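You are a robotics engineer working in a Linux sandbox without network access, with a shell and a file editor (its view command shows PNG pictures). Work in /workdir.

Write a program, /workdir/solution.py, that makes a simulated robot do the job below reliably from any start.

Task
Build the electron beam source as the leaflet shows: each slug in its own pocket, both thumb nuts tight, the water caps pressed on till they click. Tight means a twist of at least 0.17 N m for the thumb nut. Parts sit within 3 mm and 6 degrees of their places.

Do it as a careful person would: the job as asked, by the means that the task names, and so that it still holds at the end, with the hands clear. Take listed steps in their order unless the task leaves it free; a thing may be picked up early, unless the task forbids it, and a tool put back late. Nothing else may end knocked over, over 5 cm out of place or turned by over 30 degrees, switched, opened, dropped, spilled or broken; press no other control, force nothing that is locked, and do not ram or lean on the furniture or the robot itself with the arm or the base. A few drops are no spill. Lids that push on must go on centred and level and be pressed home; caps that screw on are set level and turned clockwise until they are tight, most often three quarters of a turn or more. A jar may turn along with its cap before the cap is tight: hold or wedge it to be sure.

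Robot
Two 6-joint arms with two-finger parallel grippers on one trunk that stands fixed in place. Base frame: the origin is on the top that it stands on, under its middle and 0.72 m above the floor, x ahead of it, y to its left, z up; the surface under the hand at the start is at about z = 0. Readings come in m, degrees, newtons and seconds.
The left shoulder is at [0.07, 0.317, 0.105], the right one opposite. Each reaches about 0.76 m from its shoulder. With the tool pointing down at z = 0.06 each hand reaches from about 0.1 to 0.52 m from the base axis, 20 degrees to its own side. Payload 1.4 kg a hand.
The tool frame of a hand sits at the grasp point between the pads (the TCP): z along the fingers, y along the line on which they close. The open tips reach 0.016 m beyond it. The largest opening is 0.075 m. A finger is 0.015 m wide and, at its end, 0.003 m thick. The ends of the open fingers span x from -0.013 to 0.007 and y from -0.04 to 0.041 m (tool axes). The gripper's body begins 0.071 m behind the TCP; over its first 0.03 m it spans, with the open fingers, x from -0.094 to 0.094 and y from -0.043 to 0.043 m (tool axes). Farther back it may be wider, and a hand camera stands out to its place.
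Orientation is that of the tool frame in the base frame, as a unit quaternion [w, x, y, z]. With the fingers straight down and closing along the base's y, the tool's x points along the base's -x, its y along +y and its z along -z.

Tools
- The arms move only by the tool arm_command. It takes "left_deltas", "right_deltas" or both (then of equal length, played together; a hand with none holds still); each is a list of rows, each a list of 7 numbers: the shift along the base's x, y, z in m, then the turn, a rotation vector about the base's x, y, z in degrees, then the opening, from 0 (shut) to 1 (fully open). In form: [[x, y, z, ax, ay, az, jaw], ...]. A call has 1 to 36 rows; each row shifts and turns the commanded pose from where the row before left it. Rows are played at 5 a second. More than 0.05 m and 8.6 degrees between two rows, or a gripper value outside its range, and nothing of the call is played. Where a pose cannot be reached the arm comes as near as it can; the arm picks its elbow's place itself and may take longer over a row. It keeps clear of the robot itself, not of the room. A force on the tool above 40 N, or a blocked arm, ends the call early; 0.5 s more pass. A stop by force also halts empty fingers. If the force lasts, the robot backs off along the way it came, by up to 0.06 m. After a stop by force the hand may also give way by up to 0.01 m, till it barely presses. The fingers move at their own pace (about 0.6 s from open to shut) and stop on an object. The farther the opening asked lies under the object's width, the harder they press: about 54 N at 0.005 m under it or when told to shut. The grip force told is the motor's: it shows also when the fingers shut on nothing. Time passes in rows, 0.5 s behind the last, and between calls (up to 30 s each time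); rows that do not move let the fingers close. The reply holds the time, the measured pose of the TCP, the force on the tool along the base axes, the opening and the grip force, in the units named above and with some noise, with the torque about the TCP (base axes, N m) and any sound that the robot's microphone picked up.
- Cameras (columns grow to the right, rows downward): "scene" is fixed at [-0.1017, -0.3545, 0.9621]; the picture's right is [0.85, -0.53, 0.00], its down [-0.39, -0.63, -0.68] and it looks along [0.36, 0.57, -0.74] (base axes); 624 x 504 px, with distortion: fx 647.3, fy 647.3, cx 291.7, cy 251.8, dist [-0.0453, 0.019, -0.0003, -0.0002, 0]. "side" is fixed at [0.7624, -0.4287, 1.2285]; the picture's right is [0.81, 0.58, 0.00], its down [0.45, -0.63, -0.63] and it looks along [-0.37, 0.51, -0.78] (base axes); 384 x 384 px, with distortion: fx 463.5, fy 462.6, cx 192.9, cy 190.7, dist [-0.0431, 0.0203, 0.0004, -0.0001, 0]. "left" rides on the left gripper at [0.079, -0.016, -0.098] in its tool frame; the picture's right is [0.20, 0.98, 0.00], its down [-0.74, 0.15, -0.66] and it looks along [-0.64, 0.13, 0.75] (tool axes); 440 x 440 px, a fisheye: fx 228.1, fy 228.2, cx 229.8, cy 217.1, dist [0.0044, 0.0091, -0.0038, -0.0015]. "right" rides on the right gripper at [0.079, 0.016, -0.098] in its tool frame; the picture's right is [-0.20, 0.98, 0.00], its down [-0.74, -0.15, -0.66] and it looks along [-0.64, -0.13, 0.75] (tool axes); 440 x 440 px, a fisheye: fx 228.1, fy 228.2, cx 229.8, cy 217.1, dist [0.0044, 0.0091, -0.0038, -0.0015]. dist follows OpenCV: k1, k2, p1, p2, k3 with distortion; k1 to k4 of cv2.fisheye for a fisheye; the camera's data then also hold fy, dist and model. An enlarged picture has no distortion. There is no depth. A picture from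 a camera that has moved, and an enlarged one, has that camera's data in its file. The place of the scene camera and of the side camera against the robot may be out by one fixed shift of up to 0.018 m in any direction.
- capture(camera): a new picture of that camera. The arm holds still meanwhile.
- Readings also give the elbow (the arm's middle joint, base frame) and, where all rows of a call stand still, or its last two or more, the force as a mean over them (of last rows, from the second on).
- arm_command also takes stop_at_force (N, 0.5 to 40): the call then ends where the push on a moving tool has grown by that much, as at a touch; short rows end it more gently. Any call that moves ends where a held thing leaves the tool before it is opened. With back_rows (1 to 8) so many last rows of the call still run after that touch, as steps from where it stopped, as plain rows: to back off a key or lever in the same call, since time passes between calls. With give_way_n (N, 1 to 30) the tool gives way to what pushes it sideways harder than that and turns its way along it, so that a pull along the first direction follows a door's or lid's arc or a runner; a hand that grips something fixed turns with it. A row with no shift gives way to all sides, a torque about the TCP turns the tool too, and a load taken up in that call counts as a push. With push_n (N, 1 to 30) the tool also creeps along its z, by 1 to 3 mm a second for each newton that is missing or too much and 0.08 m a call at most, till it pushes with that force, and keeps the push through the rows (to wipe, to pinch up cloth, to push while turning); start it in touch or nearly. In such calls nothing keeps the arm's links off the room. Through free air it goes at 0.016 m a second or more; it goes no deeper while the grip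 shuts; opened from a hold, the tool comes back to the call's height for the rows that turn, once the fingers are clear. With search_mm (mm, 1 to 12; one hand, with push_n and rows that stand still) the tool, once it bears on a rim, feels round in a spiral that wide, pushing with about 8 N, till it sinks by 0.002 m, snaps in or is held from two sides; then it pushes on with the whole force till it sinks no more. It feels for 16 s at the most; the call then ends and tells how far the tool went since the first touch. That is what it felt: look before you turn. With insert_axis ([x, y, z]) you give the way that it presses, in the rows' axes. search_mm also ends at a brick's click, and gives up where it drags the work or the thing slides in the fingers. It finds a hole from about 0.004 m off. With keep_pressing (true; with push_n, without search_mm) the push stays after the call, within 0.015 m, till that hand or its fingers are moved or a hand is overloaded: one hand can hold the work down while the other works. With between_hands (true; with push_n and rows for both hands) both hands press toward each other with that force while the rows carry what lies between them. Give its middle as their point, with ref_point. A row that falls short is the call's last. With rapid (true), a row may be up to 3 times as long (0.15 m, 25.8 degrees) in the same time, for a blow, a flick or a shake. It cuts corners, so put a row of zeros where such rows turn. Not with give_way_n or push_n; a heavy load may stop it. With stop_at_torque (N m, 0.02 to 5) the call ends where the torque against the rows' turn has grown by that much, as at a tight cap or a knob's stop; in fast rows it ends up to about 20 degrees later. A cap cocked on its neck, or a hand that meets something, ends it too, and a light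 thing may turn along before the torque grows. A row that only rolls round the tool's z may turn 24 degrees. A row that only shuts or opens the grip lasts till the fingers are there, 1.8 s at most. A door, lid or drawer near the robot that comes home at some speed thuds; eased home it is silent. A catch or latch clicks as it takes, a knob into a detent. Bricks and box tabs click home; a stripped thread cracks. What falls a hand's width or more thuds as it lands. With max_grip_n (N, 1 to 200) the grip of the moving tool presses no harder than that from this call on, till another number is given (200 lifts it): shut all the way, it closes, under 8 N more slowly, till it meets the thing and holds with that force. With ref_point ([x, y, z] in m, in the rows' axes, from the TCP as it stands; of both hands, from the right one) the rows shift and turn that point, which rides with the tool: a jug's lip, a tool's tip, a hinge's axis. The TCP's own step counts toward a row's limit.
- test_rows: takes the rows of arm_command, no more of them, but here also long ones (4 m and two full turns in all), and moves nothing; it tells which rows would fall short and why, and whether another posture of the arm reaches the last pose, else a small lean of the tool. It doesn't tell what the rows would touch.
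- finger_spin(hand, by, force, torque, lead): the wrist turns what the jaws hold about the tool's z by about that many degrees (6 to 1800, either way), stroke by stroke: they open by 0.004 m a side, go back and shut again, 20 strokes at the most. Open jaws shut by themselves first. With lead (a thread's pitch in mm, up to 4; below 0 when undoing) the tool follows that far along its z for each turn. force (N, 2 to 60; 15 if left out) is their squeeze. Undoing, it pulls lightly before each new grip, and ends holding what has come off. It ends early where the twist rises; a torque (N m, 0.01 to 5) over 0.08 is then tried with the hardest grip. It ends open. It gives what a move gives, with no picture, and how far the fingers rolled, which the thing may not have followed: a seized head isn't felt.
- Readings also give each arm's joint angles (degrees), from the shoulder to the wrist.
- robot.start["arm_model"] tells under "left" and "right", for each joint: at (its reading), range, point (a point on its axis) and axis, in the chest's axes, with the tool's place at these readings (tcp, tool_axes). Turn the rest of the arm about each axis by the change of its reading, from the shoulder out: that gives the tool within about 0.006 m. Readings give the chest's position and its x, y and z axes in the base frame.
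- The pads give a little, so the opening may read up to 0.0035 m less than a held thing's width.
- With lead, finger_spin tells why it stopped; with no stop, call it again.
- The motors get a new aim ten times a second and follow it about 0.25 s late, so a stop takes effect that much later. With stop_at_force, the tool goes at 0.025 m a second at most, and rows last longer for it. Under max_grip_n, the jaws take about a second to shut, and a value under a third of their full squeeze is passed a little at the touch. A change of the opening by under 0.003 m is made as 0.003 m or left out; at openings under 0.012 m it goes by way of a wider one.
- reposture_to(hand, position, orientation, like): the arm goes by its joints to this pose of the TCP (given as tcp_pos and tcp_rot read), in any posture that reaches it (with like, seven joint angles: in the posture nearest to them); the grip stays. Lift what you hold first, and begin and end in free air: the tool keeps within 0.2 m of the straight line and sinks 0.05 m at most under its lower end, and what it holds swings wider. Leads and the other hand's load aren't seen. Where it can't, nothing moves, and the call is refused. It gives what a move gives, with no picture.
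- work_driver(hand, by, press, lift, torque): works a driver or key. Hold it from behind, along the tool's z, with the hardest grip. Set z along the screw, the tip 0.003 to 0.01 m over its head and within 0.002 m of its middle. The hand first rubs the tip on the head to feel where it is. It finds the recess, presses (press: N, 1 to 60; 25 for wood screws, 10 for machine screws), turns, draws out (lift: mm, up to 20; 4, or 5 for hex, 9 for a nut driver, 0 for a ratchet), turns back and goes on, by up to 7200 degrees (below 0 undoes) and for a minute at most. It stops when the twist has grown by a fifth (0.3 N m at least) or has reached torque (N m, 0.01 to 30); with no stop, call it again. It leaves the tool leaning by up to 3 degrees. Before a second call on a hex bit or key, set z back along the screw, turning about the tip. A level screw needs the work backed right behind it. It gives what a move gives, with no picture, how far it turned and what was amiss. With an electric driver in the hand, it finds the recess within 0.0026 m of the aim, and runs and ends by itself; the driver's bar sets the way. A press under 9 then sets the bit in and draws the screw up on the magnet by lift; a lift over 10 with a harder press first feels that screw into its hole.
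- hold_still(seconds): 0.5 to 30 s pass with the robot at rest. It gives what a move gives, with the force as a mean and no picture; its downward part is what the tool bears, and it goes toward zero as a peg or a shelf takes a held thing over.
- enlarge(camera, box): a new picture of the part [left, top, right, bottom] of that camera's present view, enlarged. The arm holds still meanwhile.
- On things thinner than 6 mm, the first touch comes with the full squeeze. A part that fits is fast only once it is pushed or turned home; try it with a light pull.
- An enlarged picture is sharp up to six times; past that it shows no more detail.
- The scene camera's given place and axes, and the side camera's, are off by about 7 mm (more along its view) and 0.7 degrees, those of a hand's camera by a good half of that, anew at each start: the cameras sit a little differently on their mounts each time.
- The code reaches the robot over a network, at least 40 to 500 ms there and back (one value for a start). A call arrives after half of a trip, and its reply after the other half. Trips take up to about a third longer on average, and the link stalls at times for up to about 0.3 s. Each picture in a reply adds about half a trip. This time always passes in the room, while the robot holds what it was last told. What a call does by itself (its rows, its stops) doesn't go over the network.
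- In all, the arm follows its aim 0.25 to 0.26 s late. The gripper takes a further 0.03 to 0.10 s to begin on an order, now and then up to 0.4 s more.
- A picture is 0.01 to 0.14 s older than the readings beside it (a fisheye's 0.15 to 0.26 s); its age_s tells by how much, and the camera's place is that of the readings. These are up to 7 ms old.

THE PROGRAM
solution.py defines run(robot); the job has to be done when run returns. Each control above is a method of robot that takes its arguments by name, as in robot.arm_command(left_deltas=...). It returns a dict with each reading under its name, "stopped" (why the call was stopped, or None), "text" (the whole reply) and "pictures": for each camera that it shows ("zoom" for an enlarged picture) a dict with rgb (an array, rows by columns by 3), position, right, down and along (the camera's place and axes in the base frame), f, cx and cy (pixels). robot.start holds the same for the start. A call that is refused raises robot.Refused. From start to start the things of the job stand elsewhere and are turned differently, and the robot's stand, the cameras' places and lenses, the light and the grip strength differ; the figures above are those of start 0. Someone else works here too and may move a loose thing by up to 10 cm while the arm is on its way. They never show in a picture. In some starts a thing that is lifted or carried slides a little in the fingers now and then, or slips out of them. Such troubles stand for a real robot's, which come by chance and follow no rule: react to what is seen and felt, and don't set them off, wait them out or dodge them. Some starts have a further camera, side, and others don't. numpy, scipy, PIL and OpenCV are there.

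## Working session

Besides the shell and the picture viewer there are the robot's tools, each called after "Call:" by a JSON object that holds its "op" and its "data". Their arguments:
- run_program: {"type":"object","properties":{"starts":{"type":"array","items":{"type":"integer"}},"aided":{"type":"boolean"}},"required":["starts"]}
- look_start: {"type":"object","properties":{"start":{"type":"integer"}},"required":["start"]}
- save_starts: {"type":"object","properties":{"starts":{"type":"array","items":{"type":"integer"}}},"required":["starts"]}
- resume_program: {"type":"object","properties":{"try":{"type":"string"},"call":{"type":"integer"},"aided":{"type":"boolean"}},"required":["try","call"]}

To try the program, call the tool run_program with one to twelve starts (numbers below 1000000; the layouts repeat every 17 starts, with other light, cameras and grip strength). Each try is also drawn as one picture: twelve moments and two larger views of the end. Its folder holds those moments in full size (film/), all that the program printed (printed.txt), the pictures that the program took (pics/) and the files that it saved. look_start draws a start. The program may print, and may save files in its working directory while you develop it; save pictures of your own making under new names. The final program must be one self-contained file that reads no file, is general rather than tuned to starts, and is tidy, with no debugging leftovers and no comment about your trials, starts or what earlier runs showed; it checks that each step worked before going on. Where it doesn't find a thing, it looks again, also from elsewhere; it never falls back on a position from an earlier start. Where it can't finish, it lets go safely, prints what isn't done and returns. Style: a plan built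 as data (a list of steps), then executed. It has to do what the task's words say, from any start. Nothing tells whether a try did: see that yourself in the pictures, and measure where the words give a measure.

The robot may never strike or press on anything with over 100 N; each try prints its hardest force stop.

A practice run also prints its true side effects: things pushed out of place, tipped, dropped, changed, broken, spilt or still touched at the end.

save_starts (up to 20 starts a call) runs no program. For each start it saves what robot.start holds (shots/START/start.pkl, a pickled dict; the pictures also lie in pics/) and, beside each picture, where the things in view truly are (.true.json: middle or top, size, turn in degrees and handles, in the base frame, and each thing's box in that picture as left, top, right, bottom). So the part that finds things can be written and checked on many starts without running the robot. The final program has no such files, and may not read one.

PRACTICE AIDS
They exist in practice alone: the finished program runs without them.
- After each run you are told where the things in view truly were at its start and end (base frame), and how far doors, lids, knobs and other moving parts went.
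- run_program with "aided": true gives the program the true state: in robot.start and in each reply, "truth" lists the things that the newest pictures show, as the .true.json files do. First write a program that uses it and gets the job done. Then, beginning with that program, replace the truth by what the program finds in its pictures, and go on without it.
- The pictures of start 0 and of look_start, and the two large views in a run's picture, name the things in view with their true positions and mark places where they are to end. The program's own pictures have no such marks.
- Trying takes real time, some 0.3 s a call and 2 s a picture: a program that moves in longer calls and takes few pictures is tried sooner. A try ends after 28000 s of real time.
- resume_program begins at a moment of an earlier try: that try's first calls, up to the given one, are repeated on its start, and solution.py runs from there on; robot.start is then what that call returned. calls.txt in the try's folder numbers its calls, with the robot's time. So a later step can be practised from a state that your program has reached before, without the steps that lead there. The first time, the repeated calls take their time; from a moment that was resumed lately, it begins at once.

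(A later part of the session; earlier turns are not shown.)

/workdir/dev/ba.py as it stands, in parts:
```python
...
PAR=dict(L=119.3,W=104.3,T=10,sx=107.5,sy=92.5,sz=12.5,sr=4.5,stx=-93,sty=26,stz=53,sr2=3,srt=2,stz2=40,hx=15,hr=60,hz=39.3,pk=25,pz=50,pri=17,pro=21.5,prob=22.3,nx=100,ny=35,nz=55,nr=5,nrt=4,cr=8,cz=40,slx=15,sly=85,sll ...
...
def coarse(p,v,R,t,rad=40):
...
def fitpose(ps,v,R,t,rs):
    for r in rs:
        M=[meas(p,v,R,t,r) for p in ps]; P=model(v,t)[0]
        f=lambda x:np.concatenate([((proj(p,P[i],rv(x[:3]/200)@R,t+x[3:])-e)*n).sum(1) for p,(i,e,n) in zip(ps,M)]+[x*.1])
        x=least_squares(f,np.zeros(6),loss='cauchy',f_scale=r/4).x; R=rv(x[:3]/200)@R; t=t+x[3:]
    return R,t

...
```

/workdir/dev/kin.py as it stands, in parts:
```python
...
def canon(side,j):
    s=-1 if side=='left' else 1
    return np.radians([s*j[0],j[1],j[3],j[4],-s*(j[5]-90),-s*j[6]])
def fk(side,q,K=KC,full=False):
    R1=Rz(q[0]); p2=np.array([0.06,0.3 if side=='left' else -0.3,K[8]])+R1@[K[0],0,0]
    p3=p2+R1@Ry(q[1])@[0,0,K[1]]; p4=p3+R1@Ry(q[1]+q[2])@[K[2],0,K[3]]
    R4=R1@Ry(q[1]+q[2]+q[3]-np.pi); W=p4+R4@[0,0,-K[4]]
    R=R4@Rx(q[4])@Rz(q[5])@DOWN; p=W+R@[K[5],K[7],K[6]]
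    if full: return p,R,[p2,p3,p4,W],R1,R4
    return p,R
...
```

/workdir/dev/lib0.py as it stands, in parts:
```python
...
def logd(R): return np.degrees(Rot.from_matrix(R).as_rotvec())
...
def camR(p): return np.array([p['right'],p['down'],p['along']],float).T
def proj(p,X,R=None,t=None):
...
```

View /workdir/pics/a.png

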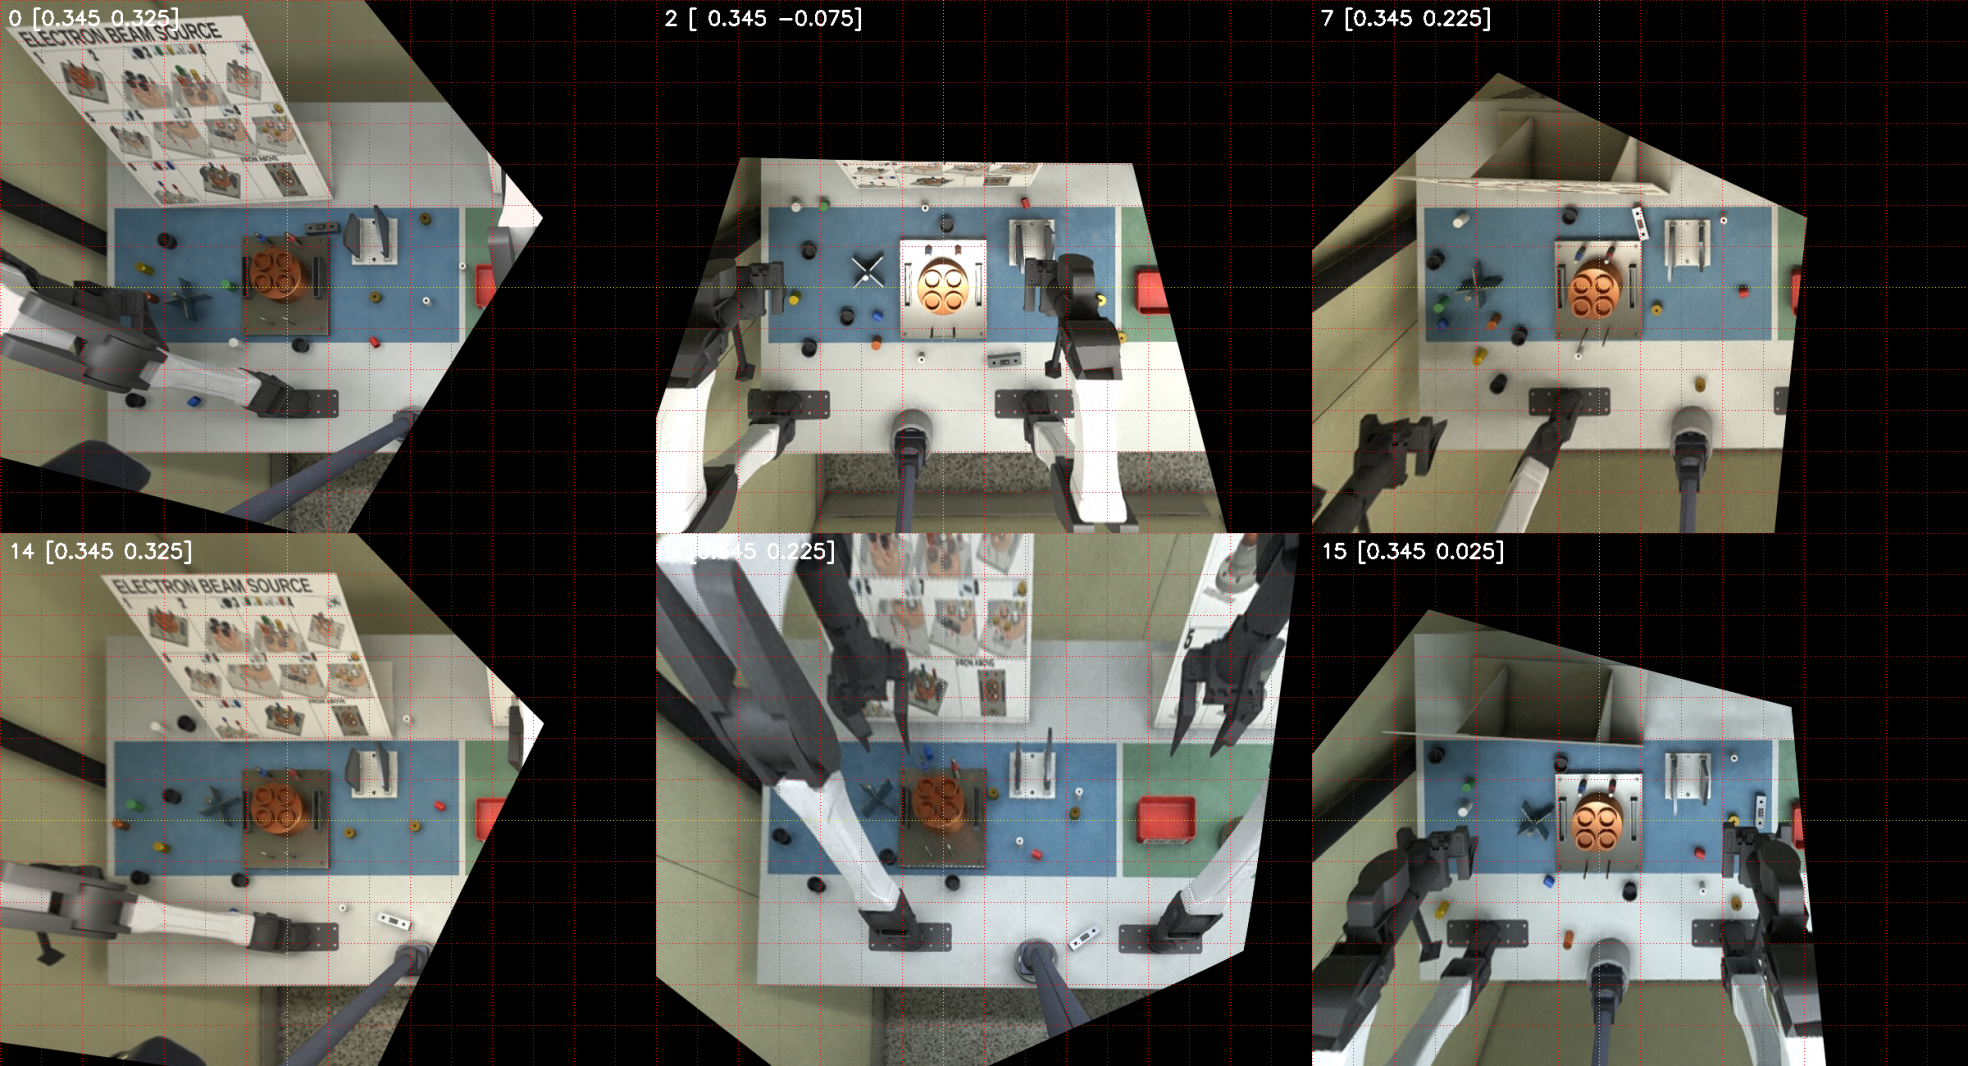

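```bash
cd /workdir/dev
cat > fing.py <<'EOF'
from ba import *
exec(open('kin.py').read())
v=np.array(list(PAR.values()),float)
D,G=pickle.load(open('../runs/007_start1/d.pkl','rb'))
st=pickle.load(open('../shots/1/start.pkl','rb')); O=np.array([.345,.025,0]); p=st['pictures']['scene']; R,t=camR(p),(p['position']-O)*1000
R=coarse(p,v,R,t,25); R,t=fitpose([p],v,R,t,[4,3,2,2]); print(t-(p['position']-O)*1000,logd(R@camR(p).T))
ims=[]
for j,ax in((1,'y'),(3,'x'),(5,'y'),(7,'x')):
    g=G[j]; q=canon('left',g['r']['left_joint angles']); P,Rt=fk('left',q+np.radians([.61,-.24,.68,2.99,.05,-1.3])); P=(P-O)*1000+[11.63,-3.22,-4.7]
    a,z=np.meshgrid(np.arange(-130,130,.4),np.arange(-290,30,.4)); w=g['r']['left_width']*500
    e=(t-P)@Rt; print(e,w)
    X=np.stack([0*a,a,z],-1) if ax=='y' else np.stack([a,0*a+np.sign(e[1])*w,z],-1)
    u=proj(g['z'],X@Rt.T+P,R,t).astype(np.float32); im=cv2.remap(g['z']['rgb'][...,::-1].copy(),u[...,0],u[...,1],cv2.INTER_CUBIC)
    u=proj(G[j+1]['z'],X@Rt.T+P,R,t).astype(np.float32); im2=cv2.remap(G[j+1]['z']['rgb'][...,::-1].copy(),u[...,0],u[...,1],cv2.INTER_CUBIC); m=((u>1)&(u<[622,501])).all(-1); im[m]=im2[m]
    im=(255*(im/255.)**.6).astype(np.uint8)
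    for k in range(-280,130,20):
        if k>-130: im[::3,int((k+130)/.4)]=(0,0,255) if k else (0,255,255)
        if k<30: im[int((k+290)/.4),::3]=(0,0,255) if k else (0,255,255)
    ims.append(im)
cv2.imwrite('../pics/a.png',np.hstack([ims[0],ims[1],ims[3]]))
EOF
python3 fing.py
```

```text
[-3.01568583  3.12580552 12.54188462] [-0.34340938 -0.7718569  -0.37428766]
[-838.07796057  199.27056026  -73.92200637] 37.55
[ 198.95191094  832.81000354 -103.51224697] 37.55
[-837.51177137  207.2706059   -71.55969211] 11.2
[ 198.24904752  832.73091574 -103.79442303] 11.2
```

View /workdir/pics/a.png

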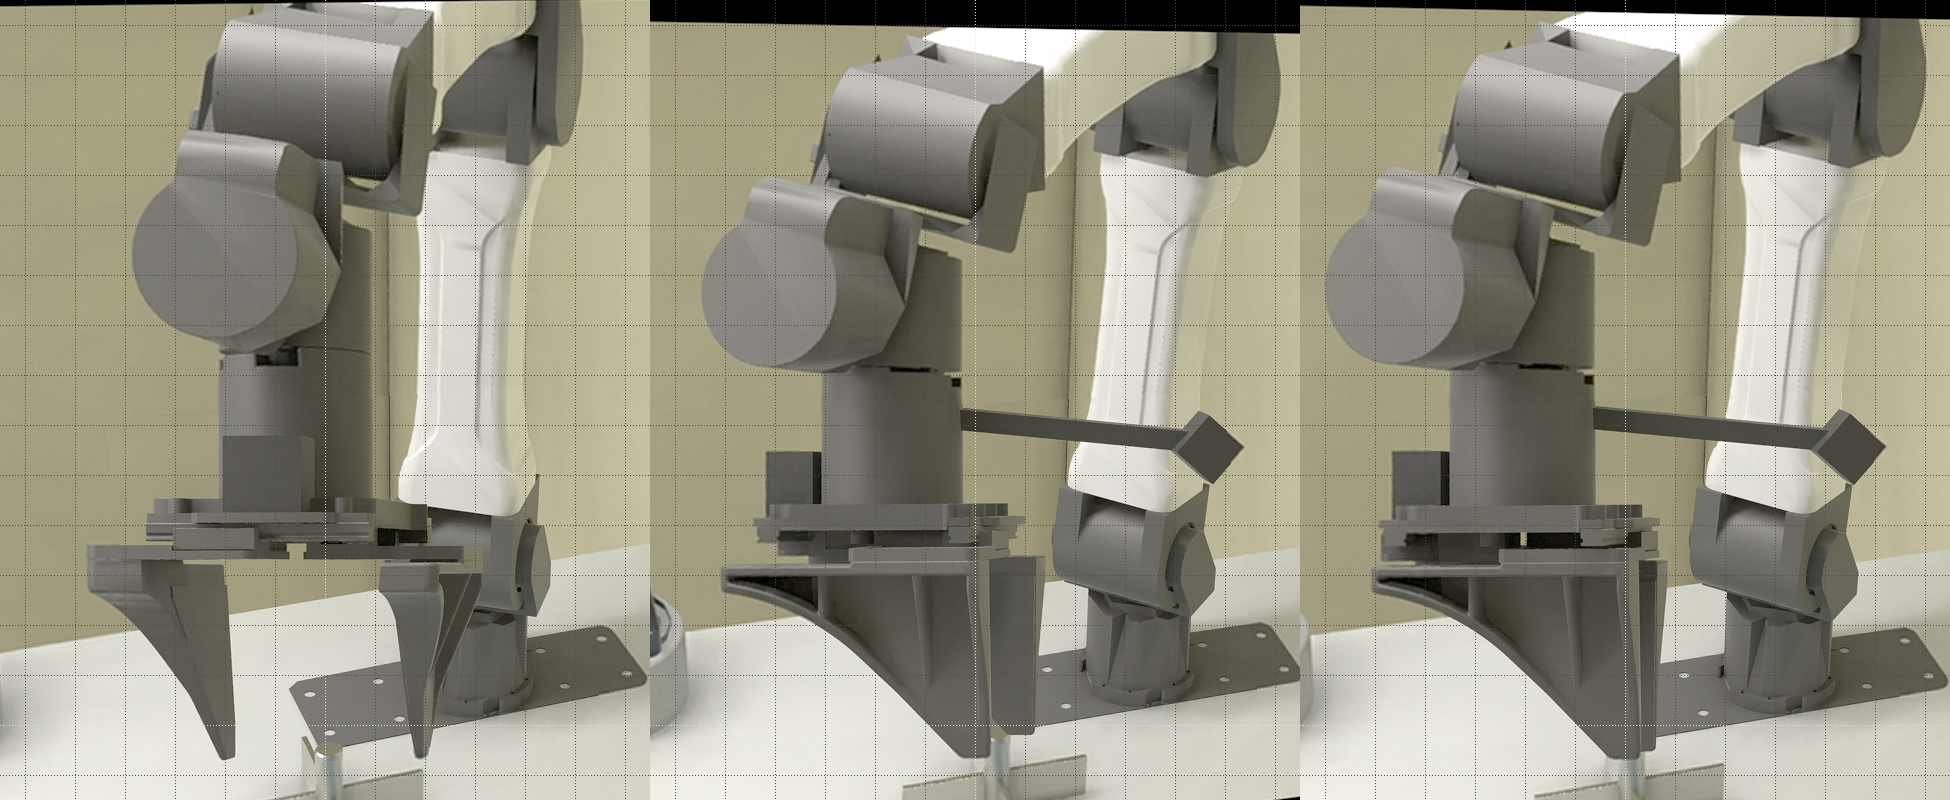

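```bash
cd /workdir; ls; ls dev; wc -l dev/*.py; cat dev/lib0.py dev/kin.py
```

```text
dev
pics
runs
shots
solution.py
start0
ba.py
cal.pkl
cal1.py
cal2.py
cal3.py
e1.py
e2.py
e3.py
fing.py
geo.py
kin.py
lib0.py
m1.py
par.json
room.py
t.py
   89 dev/ba.py
   19 dev/cal1.py
   36 dev/cal2.py
   42 dev/cal3.py
   20 dev/e1.py
   25 dev/e2.py
   46 dev/e3.py
   20 dev/fing.py
   50 dev/geo.py
   26 dev/kin.py
   47 dev/lib0.py
   21 dev/m1.py
   15 dev/room.py
    7 dev/t.py
  463 total
import numpy as np, cv2, time, pickle, os, sys
from scipy.spatial.transform import Rotation as Rot
DOWN=np.diag([-1.,1,-1])
def rv(v): return Rot.from_rotvec(np.asarray(v,float)).as_matrix()
def rvd(v): return rv(np.radians(v))
def logd(R): return np.degrees(Rot.from_matrix(R).as_rotvec())
def quat(q): return Rot.from_quat([q[1],q[2],q[3],q[0]]).as_matrix()
def camR(p): return np.array([p['right'],p['down'],p['along']],float).T
def proj(p,X,R=None,t=None):
    R=camR(p) if R is None else R; t=np.asarray(p['position']) if t is None else t
    c=(np.asarray(X,float)-t)@R
    m=p.get('model'); fy=p.get('fy',p['f'])
    if m=='fisheye':
        r=np.hypot(c[...,0],c[...,1])+1e-12; th=np.arctan2(r,c[...,2]); k=p['dist']
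        s=th*(1+k[0]*th**2+k[1]*th**4+k[2]*th**6+k[3]*th**8)/r
        x,y=c[...,0]*s,c[...,1]*s
    else:
        x,y=c[...,0]/c[...,2],c[...,1]/c[...,2]
        if m=='radial':
            k=p['dist']; r2=x*x+y*y; s=1+k[0]*r2+k[1]*r2**2+k[4]*r2**3
            x,y=x*s+2*k[2]*x*y+k[3]*(r2+2*x*x), y*s+k[2]*(r2+2*y*y)+2*k[3]*x*y
    return np.stack([p['f']*x+p['cx'],fy*y+p['cy']],-1)
class Arm:
    def __init__(s,robot,side):
        s.robot,s.side=robot,side; s.r=robot.start; s.p=s.pos(); s.R=s.rot(); s.jaw=1.0
        s.cam=robot.start['pictures'][side] if side in robot.start.get('pictures',{}) else None
        if s.cam is not None:
            s.Rc=s.rot().T@camR(s.cam); s.tc=s.rot().T@(s.cam['position']-s.pos())
    def pos(s): return np.array(s.r[s.side+'_tcp_pos'])
    def rot(s): return quat(s.r[s.side+'_tcp_rot'])
    def go(s,p=None,R=None,jaw=None,step=0.03,astep=8,**kw):
        p=s.p if p is None else np.array(p,float); R=s.R if R is None else R; jaw=s.jaw if jaw is None else jaw
        d=p-s.p; w=logd(R@s.R.T); n=int(max(1,np.ceil(np.linalg.norm(d)/step),np.ceil(np.linalg.norm(w)/astep)))
        rows=[list(map(float,[*(d/n),*(w/n),jaw]))]*n
        for i in range(0,n,36):
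            s.r=s.robot.arm_command(**{s.side+'_deltas':rows[i:i+36]},**kw)
        s.p,s.R,s.jaw=p,R,jaw
        if s.r['stopped']: print('stopped',s.r['stopped'])
        return s.r
    def zoom(s,X,margin=0):
        R=s.rot()@s.Rc; t=s.pos()+s.rot()@s.tc
        u=proj(s.cam,X,R,t); a=u.min(0)-margin; b=u.max(0)+margin
        c=(a+b)/2; h=max(b-a)/2; h=min(max(h,20),170)
        box=np.clip(np.r_[c-h,c+h],0,440)
        return s.robot.enlarge(camera=s.side,box=[int(v) for v in box])['pictures']['zoom']
    def snap(s): return s.robot.capture(camera=s.side)['pictures'][s.side]
def box(c,h): return np.array([[c[0]+a*h[0],c[1]+b*h[1],c[2]+d*h[2]] for a in(-1,1) for b in(-1,1) for d in(-1,1)])
def Rx(a): c,s=np.cos(a),np.sin(a); return np.array([[1,0,0],[0,c,-s],[0,s,c]])
def Ry(a): c,s=np.cos(a),np.sin(a); return np.array([[c,0,s],[0,1,0],[-s,0,c]])
def Rz(a): c,s=np.cos(a),np.sin(a); return np.array([[c,-s,0],[s,c,0],[0,0,1]])
KC=np.array([0.02,0.264,-0.06,0.245,0.074,0.044,0.1663,0.0,0.105])
def canon(side,j):
    s=-1 if side=='left' else 1
    return np.radians([s*j[0],j[1],j[3],j[4],-s*(j[5]-90),-s*j[6]])
def fk(side,q,K=KC,full=False):
    R1=Rz(q[0]); p2=np.array([0.06,0.3 if side=='left' else -0.3,K[8]])+R1@[K[0],0,0]
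    p3=p2+R1@Ry(q[1])@[0,0,K[1]]; p4=p3+R1@Ry(q[1]+q[2])@[K[2],0,K[3]]
    R4=R1@Ry(q[1]+q[2]+q[3]-np.pi); W=p4+R4@[0,0,-K[4]]
    R=R4@Rx(q[4])@Rz(q[5])@DOWN; p=W+R@[K[5],K[7],K[6]]
    if full: return p,R,[p2,p3,p4,W],R1,R4
    return p,R
def ik(side,p,R,K=KC):
    W=p-R@[K[5],K[7],K[6]]-[0.06,0.3 if side=='left' else -0.3,K[8]]
    q1=np.arctan2(W[1],W[0]); M=Rz(-q1)@R@DOWN
    q5=-np.arcsin(M[1,2]); ph=np.arctan2(M[0,2],M[2,2]); q6=np.arctan2(M[1,0],M[1,1])
    x=np.hypot(W[0],W[1])-K[0]+K[4]*np.sin(ph); z=W[2]+K[4]*np.cos(ph)
    a,b=K[1],np.hypot(K[2],K[3]); c=(x*x+z*z-a*a-b*b)/(2*a*b)
    if abs(c)>1: return None
    e=np.arccos(c); q2=np.arctan2(x,z)-np.arctan2(b*np.sin(e),a+b*c); q3=e-np.arctan2(K[2],K[3])
    return np.array([q1,q2,q3,ph+np.pi-q2-q3,q5,q6])
def okq(q,m=3):
    if q is None: return False
    d=np.degrees(q); return bool((d>np.array([-148,-88,25,-88,-88,-118])+m).all() and (d<np.array([148,118,175,88,88,118])-m).all())
```

```bash
cd /workdir; cat dev/geo.py dev/ba.py; cat dev/par.json
```

```text
from lib0 import *
MM=1e-3
def circle(c,r,n=None):
    n=n or 48; a=(np.arange(n)+.5)*2*np.pi/n; e=np.c_[np.cos(a),np.sin(a),0*a]
    return np.array(c,float)+r*e, np.c_[-e[:,1],e[:,0],0*a]
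def seg(a,b,n=12):
    a,b=np.array(a,float),np.array(b,float); s=((np.arange(n)+1)/(n+1))[:,None]
    return a+s*(b-a), np.tile((b-a)/np.linalg.norm(b-a),(n,1))
def sil(c,r,z0,z1,eye,n=8,r1=None):
    r1=r if r1 is None else r1
    d=eye[:2]-np.array(c[:2]); L=np.linalg.norm(d); ph=np.arctan2(d[1],d[0])
    re=r+(r1-r)*(eye[2]-z0)/(z1-z0); al=np.arccos(np.clip(re/L,-1,1))
    out=[seg([c[0]+r*np.cos(a),c[1]+r*np.sin(a),z0],[c[0]+r1*np.cos(a),c[1]+r1*np.sin(a),z1],n) for a in (ph-al,ph+al)]
    return np.vstack([o[0] for o in out]),np.vstack([o[1] for o in out])
def rect(cx,cy,a,b,z,na=16,nb=16):
    C=[(cx-a,cy-b,z),(cx+a,cy-b,z),(cx+a,cy+b,z),(cx-a,cy+b,z)]
    out=[seg(C[i],C[(i+1)%4],(na,nb)[i%2]) for i in range(4)]
    return np.vstack([o[0] for o in out]),np.vstack([o[1] for o in out])
def hit_tube(P,eye,c,ri,ro,z0,z1,e=0.35):
    D=eye-P; dz=np.where(np.abs(D[:,2])<1e-9,1e-9,D[:,2])
    ta,tb=(z0+e-P[:,2])/dz,(z1-e-P[:,2])/dz
    t0,t1=np.maximum(np.minimum(ta,tb),0),np.minimum(np.maximum(ta,tb),1)
    q=P[:,:2]-c[:2]; d=D[:,:2]; tm=np.clip(-(q*d).sum(1)/((d*d).sum(1)+1e-12),t0,t1)
    rr=lambda t:np.linalg.norm(q+t[:,None]*d,axis=1)
    return (t0<t1)&(rr(tm)<ro-e)&(np.maximum(rr(t0),rr(t1))>ri+e*(ri>0))
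def hit_box(P,eye,lo,hi,e=0.35):
    D=eye-P; D=np.where(np.abs(D)<1e-9,1e-9,D)
    a,b=(np.array(lo)+e-P)/D,(np.array(hi)-e-P)/D
    return np.maximum(np.minimum(a,b).max(1),0)<np.minimum(np.maximum(a,b).min(1),1)
def grads(rgb,s=0.8):
    im=cv2.GaussianBlur(np.sqrt(rgb.astype(np.float32)/255+0.02),(0,0),s)*100
    return cv2.Sobel(im,-1,1,0,scale=1/8),cv2.Sobel(im,-1,0,1,scale=1/8)
def profile(G,u,n,r):
    k=np.arange(-r,r+1); S=(u[:,None]+k[None,:,None]*n[:,None]).astype(np.float32)
    gx,gy=[cv2.remap(g,S[...,0],S[...,1],cv2.INTER_LINEAR) for g in G]
    a=np.linalg.norm(gx*n[:,None,0:1]+gy*n[:,None,1:2],axis=2); b=np.linalg.norm(gx*n[:,None,1:2]-gy*n[:,None,0:1],axis=2)
    return np.maximum(a-b,0)
def peaks(G,u,n,r,thr=0.8):
    p=profile(G,u,n,r+1); c=p[:,1:-1]; pk=(c>=p[:,:-2])&(c>p[:,2:])&(c>thr)
    k=np.arange(-r,r+1); sc=pk*np.sqrt(np.minimum(c,6))*np.exp(-k**2/(2*(0.6*r)**2)); j=sc.argmax(1); i=np.arange(len(u))
    a,b,d=p[i,j],p[i,j+1],p[i,j+2]
    return k[j]+0.5*(a-d)/np.minimum(a-2*b+d,-1e-6)*(sc[i,j]>0), sc[i,j]>0, b
def imgpts(p,P,T,R,t):
    u=proj(p,P,R,t); d=proj(p,P+T*0.1,R,t)-u; d/=np.linalg.norm(d,axis=1)[:,None]+1e-12
    return u,np.c_[d[:,1],-d[:,0]]
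def draw(p,u,s=2,col=(0,255,0),im=None):
    if im is None: im=cv2.resize(p['rgb'][...,::-1],None,fx=s,fy=s,interpolation=cv2.INTER_CUBIC)
    for a in (u+.5)*s-.5:
        if np.all(np.abs(a)<5000): cv2.circle(im,(int(a[0]*16),int(a[1]*16)),12,col,-1,cv2.LINE_AA,4)
    return im
from geo import *
from scipy.optimize import least_squares
from scipy.sparse import lil_matrix
import json
PAR=dict(L=119.3,W=104.3,T=10,sx=107.5,sy=92.5,sz=12.5,sr=4.5,stx=-93,sty=26,stz=53,sr2=3,srt=2,stz2=40,hx=15,hr=60,hz=39.3,pk=25,pz=50,pri=17,pro=21.5,prob=22.3,nx=100,ny=35,nz=55,nr=5,nrt=4,cr=8,cz=40,slx=15,sly=85,sll=49.4,slw=8,slz=25,slwi=6,prb=14.6,pzb=40)
if os.path.exists('par.json'): PAR.update(json.load(open('par.json')))
K=list(PAR)
def model(v,eye):
    g=type('g',(),dict(zip(K,v))); E=[rect(0,0,g.L,g.W,g.T,40,40),rect(0,0,g.L,g.W,0,20,20)]
    for a in(-1,1):
        for b in(-1,1):
            E+=[circle((a*g.sx,b*g.sy,g.sz),g.sr,12)]
            c=(g.hx+a*g.pk,b*g.pk); E+=[circle((*c,g.pz),g.pri),circle((*c,g.pz),g.pro),circle((*c,g.pzb),g.prb),circle((*c,g.pzb),g.prob)]
        E+=[circle((g.stx,a*g.sty,g.stz),g.srt,12),circle((g.stx,a*g.sty,g.stz2),g.sr2+.15,12),sil((g.stx,a*g.sty),g.sr2,g.T,g.stz2,eye,12)]
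        E+=[circle((g.nx,a*g.ny,g.nz),g.nrt,16),sil((g.nx,a*g.ny),g.nr,g.cz,g.nz,eye,6),circle((g.nx,a*g.ny,g.cz),g.cr,24)]
        E+=[rect(g.slx,a*g.sly,g.sll,g.slw,g.slz,20,3),rect(g.slx,a*g.sly,g.sll,g.slw,g.T,20,3),seg((g.slx-45,a*g.sly+g.slwi,g.slz),(g.slx+45,a*g.sly+g.slwi,g.slz),20),seg((g.slx-45,a*g.sly-g.slwi,g.slz),(g.slx+45,a*g.sly-g.slwi,g.slz),20)]
    E+=[circle((g.hx,0,g.hz),g.hr,100),circle((g.hx,0,g.T),g.hr,60),sil((g.hx,0),g.hr,g.T,g.hz,eye,8)]
    return np.vstack([e[0] for e in E]),np.vstack([e[1] for e in E]),g
def visible(P,eye,g):
    h=hit_box(P,eye,(-g.L,-g.W,-1),(g.L,g.W,g.T),.1)|hit_tube(P,eye,np.array([g.hx,0]),0,g.hr,0,min(g.hz,g.pzb),.1)
    for a in(-1,1):
        for b in(-1,1): h|=hit_tube(P,eye,np.array([g.hx+a*g.pk,b*g.pk]),max(g.pri,g.prb),g.pro,0,g.pz,.1)
        h|=hit_box(P,eye,(g.slx-g.sll,a*g.sly-g.slw,0),(g.slx+g.sll,a*g.sly+g.slw,g.slz),.1)
        h|=hit_tube(P,eye,np.array([g.nx,a*g.ny]),0,g.cr,0,g.cz,.1)|hit_tube(P,eye,np.array([g.nx,a*g.ny]),0,g.nr,0,g.nz,.1)
        h|=hit_tube(P,eye,np.array([g.stx,a*g.sty]),0,g.sr2,0,g.stz,.1)
    return ~h
O=np.array([.345,.325,0])
def coarse(p,v,R,t,rad=40):
    P,T,g=model(v,t); m=visible(P,t,g)&(((P-t)@R)[:,2]>20); u,n=imgpts(p,P[m],T[m],R,t); G=grads(p['rgb'],1.5)
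    ok=((u>0)&(u<439)).all(1); u,n=u[ok],n[ok]; S=np.zeros((2*rad+1,2*rad+1))
    ang=np.round(np.arctan2(n[:,1],n[:,0])/np.pi*8).astype(int)%8
    for k in range(8):
        c,s=np.cos(k*np.pi/8),np.sin(k*np.pi/8)
        a=np.maximum(np.linalg.norm(G[0]*c+G[1]*s,axis=2)-np.linalg.norm(G[0]*s-G[1]*c,axis=2),0); a=np.pad(np.minimum(a,2),rad)
        for x,y in np.round(u[ang==k]).astype(int): S+=a[y:y+2*rad+1,x:x+2*rad+1]
    j=np.unravel_index(cv2.GaussianBlur(S,(0,0),1.5).argmax(),S.shape); d=np.array([j[1],j[0]])-rad
    c=u.mean(0); f=lambda c:(lambda x:x/np.linalg.norm(x))(np.r_[(c-[p['cx'],p['cy']])/p['f'],1])
    return R@rv(np.cross(f(c+d),f(c)))
def meas(p,v,R,t,r):
    if 'G' not in p: p['G']=grads(p['rgb'])
    P,T,g=model(v,t); m=visible(P,t,g)&(((P-t)@R)[:,2]>20); u,n=imgpts(p,P,T,R,t)
    m&=((u>3)&(u<np.array(p['rgb'].shape[1::-1])-4)).all(1); i=np.nonzero(m)[0]
    d,ok,_=peaks(p['G'],u[i],n[i],r); i=i[ok]
    return i,u[i]+d[ok,None]*n[i],n[i]
def fitpose(ps,v,R,t,rs):
    for r in rs:
        M=[meas(p,v,R,t,r) for p in ps]; P=model(v,t)[0]
        f=lambda x:np.concatenate([((proj(p,P[i],rv(x[:3]/200)@R,t+x[3:])-e)*n).sum(1) for p,(i,e,n) in zip(ps,M)]+[x*.1])
        x=least_squares(f,np.zeros(6),loss='cauchy',f_scale=r/4).x; R=rv(x[:3]/200)@R; t=t+x[3:]
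    return R,t

def solve(V,v,rs):
    for r in rs:
        M=[[meas(p,v,R,t,r if p['f']<800 else r*2) for p in ps] for ps,R,t in V]
        def fj(j,vv,y):
            ps,R,t=V[j]; P=model(vv,t)[0]
            return np.concatenate([((proj(p,P[i],rv(y[:3]/200)@R,t+y[3:])-e)*n).sum(1) for p,(i,e,n) in zip(ps,M[j])])
        n=len(K); B=[]
        for j in range(len(V)):
            z=np.zeros(6); r0=fj(j,v,z); B.append((r0,np.array([(fj(j,v+1e-3*e,z)-r0)/1e-3 for e in np.eye(n)]+[(fj(j,v,1e-3*e)-r0)/1e-3 for e in np.eye(6)]).T,np.r_[np.arange(n),n+6*j+np.arange(6)]))
        x=np.zeros(n+6*len(V))
        for k in range(10):
            H=np.eye(len(x))*.01; b=np.zeros(len(x))
            for r0,J,ix in B:
                w=1/(1+((r0+J@x[ix])/(r/5))**2); H[np.ix_(ix,ix)]+=J.T@(J*w[:,None]); b[ix]-=J.T@(w*r0)
            for k_,val in (('pk',25),('pzb',40),('hx',15)): i=K.index(k_); H[i,i]+=1e8; b[i]+=1e8*(val-v[i])
            x=np.linalg.solve(H,b)
        v=v+x[:n]
        for j,w_ in enumerate(V): y=x[n+6*j:][:6]; w_[1]=rv(y[:3]/200)@w_[1]; w_[2]=w_[2]+y[3:]
        print(np.median(np.abs(np.concatenate([r0+J@x[ix] for r0,J,ix in B]))))
    return v
if __name__=='__main__':
    v=np.array(list(PAR.values()),float); V=[]
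    for d in pickle.load(open('../runs/005_start0/d.pkl','rb')):
        p=d['z2']; R,t=camR(p),(p['position']-O)*1000
        R=coarse(p,v,R,t,70); R,t=fitpose([d['z'],p],v,R,t,[12,12,8,8,5,5,3]); V.append([[d['z'],p],R,t])
    for d in pickle.load(open('../runs/006_start0/d.pkl','rb'))[0][:15]:
        p=d['w']; R,t=camR(p),(p['position']-O)*1000
        R=coarse(p,v,R,t,30); R,t=fitpose([p],v,R,t,[8,8,5,5,3,2]); R,t=fitpose([p,d['z']],v,R,t,[8,5,5,3]); V.append([[p,d['z']],R,t])
    for s,y in ((1,.025),(4,.225)):
      for d in pickle.load(open(f'../runs/007_start{s}/d.pkl','rb'))[0][::3]:
        p=d['z']; R,t=camR(p),(p['position']-[.345,y,0])*1000
        R=coarse(p,v,R,t,70); R,t=fitpose([p],v,R,t,[12,12,8,8,5,5,3]); V.append([[p],R,t])
    v=solve(V,v,[4,4,3,3,2,2])
    par={k:round(float(a),2) for k,a in zip(K,v)}; print(par); json.dump(par,open('par.json','w'))
    ims=[]
    for j in (16,19,23,24,26,31):
        ps,R,t=V[j]; p=ps[-1]; P,T,g=model(v,t); ims.append(draw(p,proj(p,P[visible(P,t,g)],R,t),1.5))
    cv2.imwrite('../pics/a.png',np.vstack([np.hstack(ims[:3]),np.hstack(ims[3:])]))
{"L": 118.83, "W": 104.54, "T": 9.24, "sx": 107.1, "sy": 91.98, "sz": 11.39, "sr": 4.96, "stx": -93.14, "sty": 26.01, "stz": 53.23, "sr2": 2.93, "srt": 1.74, "stz2": 41.11, "hx": 15.0, "hr": 59.9, "hz": 39.1, "pk": 25.0, "pz": 49.03, "pri": 16.92, "pro": 21.47, "prob": 22.48, "nx": 99.94, "ny": 35.02, "nz": 54.28, "nr": 4.9, "nrt": 3.72, "cr": 8.4, "cz": 36.86, "slx": 14.85, "sly": 85.02, "sll": 49.51, "slw": 8.5, "slz": 23.89, "slwi": 5.86, "prb": 14.55, "pzb": 40.0}
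```

View /workdir/start0/pics/000_scene.png

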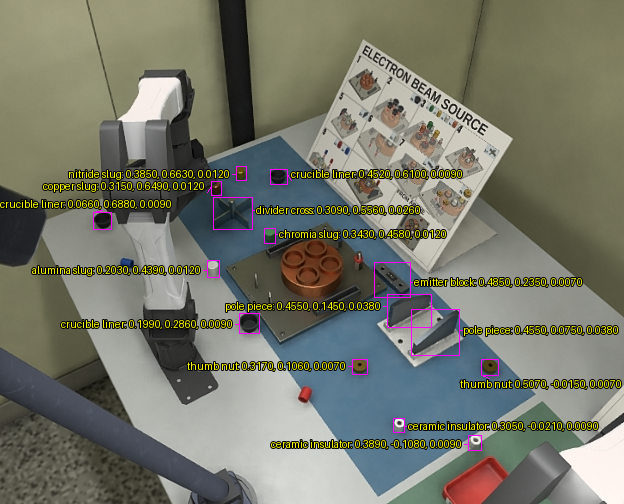

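```bash
cd /workdir; ls runs runs/002_start0 runs/002_start0/pics; python -c "
import cv2,numpy as np
ims=[cv2.imread(f'runs/002_start0/pics/00{i}_zoom.png') for i in range(1,8)]
print([i.shape for i in ims])
ims=[cv2.resize(i,(624,503)) for i in ims]
cv2.imwrite('pics/a.png',np.vstack([np.hstack(ims[1:4]),np.hstack(ims[4:7])]))
"; cat shots/0/pics/*scene*.true.json | head -c 2500
```

```text
runs:
002_start0
003_start0
004_start0
005_start0
006_start0
007_start1
007_start2
007_start4

runs/002_start0:
calls.txt
film
film.png
pics
printed.txt
solution.py

runs/002_start0/pics:
000_left.json
000_left.png
000_right.json
000_right.png
000_scene.json
000_scene.png
000_side.json
000_side.png
001_zoom.json
001_zoom.png
002_zoom.json
002_zoom.png
003_zoom.json
003_zoom.png
004_zoom.json
004_zoom.png
005_zoom.json
005_zoom.png
006_zoom.json
006_zoom.png
007_zoom.json
007_zoom.png
008_zoom.json
008_zoom.png
009_zoom.json
009_zoom.png
[(503, 624, 3), (503, 624, 3), (503, 624, 3), (503, 624, 3), (503, 624, 3), (503, 624, 3), (503, 624, 3)]
{"time_s": 0.0, "things": [{"name": "crucible liner", "centre": [0.452, 0.61, 0.009], "size": [0.037, 0.037, 0.017], "yaw": -100.0, "tilt": 0, "foot_top_z": [0.0, 0.017], "box": [270, 169, 287, 184]}, {"name": "copper slug", "centre": [0.315, 0.649, 0.012], "size": [0.022, 0.022, 0.024], "yaw": -141.0, "tilt": 0, "foot_top_z": [0.0, 0.024], "box": [211, 181, 221, 195]}, {"name": "crucible liner", "centre": [0.199, 0.286, 0.009], "size": [0.037, 0.037, 0.017], "yaw": 119.0, "tilt": 0, "foot_top_z": [0.0, 0.017], "box": [239, 313, 259, 333]}, {"name": "alumina slug", "centre": [0.203, 0.439, 0.012], "size": [0.022, 0.022, 0.024], "yaw": -143.0, "tilt": 0, "foot_top_z": [0.0, 0.024], "box": [207, 260, 219, 277]}, {"name": "crucible liner", "centre":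 [0.066, 0.688, 0.009], "size": [0.037, 0.037, 0.017], "yaw": 26.0, "tilt": 0, "foot_top_z": [0.0, 0.017], "box": [93, 212, 111, 229]}, {"name": "nitride slug", "centre": [0.385, 0.663, 0.012], "size": [0.022, 0.022, 0.024], "yaw": 68.0, "tilt": 0, "foot_top_z": [0.0, 0.024], "box": [236, 166, 246, 180]}, {"name": "crucible liner", "centre": [0.318, 0.732, 0.009], "size": [0.037, 0.037, 0.017], "yaw": -101.0, "tilt": 0, "foot_top_z": [0.0, 0.017]}, {"name": "chromia slug", "centre": [0.343, 0.458, 0.012], "size": [0.022, 0.022, 0.024], "yaw": -47.0, "tilt": 0, "foot_top_z": [0.0, 0.024], "box": [264, 228, 275, 243]}, {"name": "divider cross", "centre": [0.309, 0.556, 0.026], "size": [0.1, 0.1, 0.052], "yaw": 11.0, "tilt": 0, "foot_top_z": [0.0, 0.052], "box": [213, 197, 252, 229]}, {"name": "pole piece", "centre": [0.455, 0.145, 0.038], "size": [0.008, 0.09, 0.066], "yaw": -90.0, "tilt": 0, "foot_top_z": [0.005, 0.071], "box": [387, 294, 431, 327]}, {"name": "pole piece", "centre": [0.455, 0.075, 0.038], "size": [0.008, 0.09, 0.066], "yaw": 90.0, "tilt": 0, "foot_top_z": [0.005, 0.071], "box": [411, 309, 459, 355]}, {"name": "ceramic insulator", "centre": [0.305, -0.021, 0.009], "size": [0.016, 0.016, 0.018], "yaw": -143.0, "tilt": 0, "foot_top_z": [0.0, 0.018], "box": [393, 418, 404, 432]}, {"name": "ceramic insulator", "centre": [0.389, -0.108, 0.009], "size": [0.016, 0.016, 0.018], "yaw": 91.0, "tilt": 0, "foot_top_z": [0.0, 0.018], "box": [468, 435, 481, 450]}, {"name": "emitter block", "centre": [0.485, 0.235, 0.007], "size": [0.08, 0.022, 0.014], "yaw": -86.0, "tilt": 0, "foot_top_z": [0.0, 0.014], "box": [374, 262, 410, 297]}, {"name": "thumb nut", "centre": [0.507, -0.015, 0.007], "size": [0.025, 0.025, 0.0
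```

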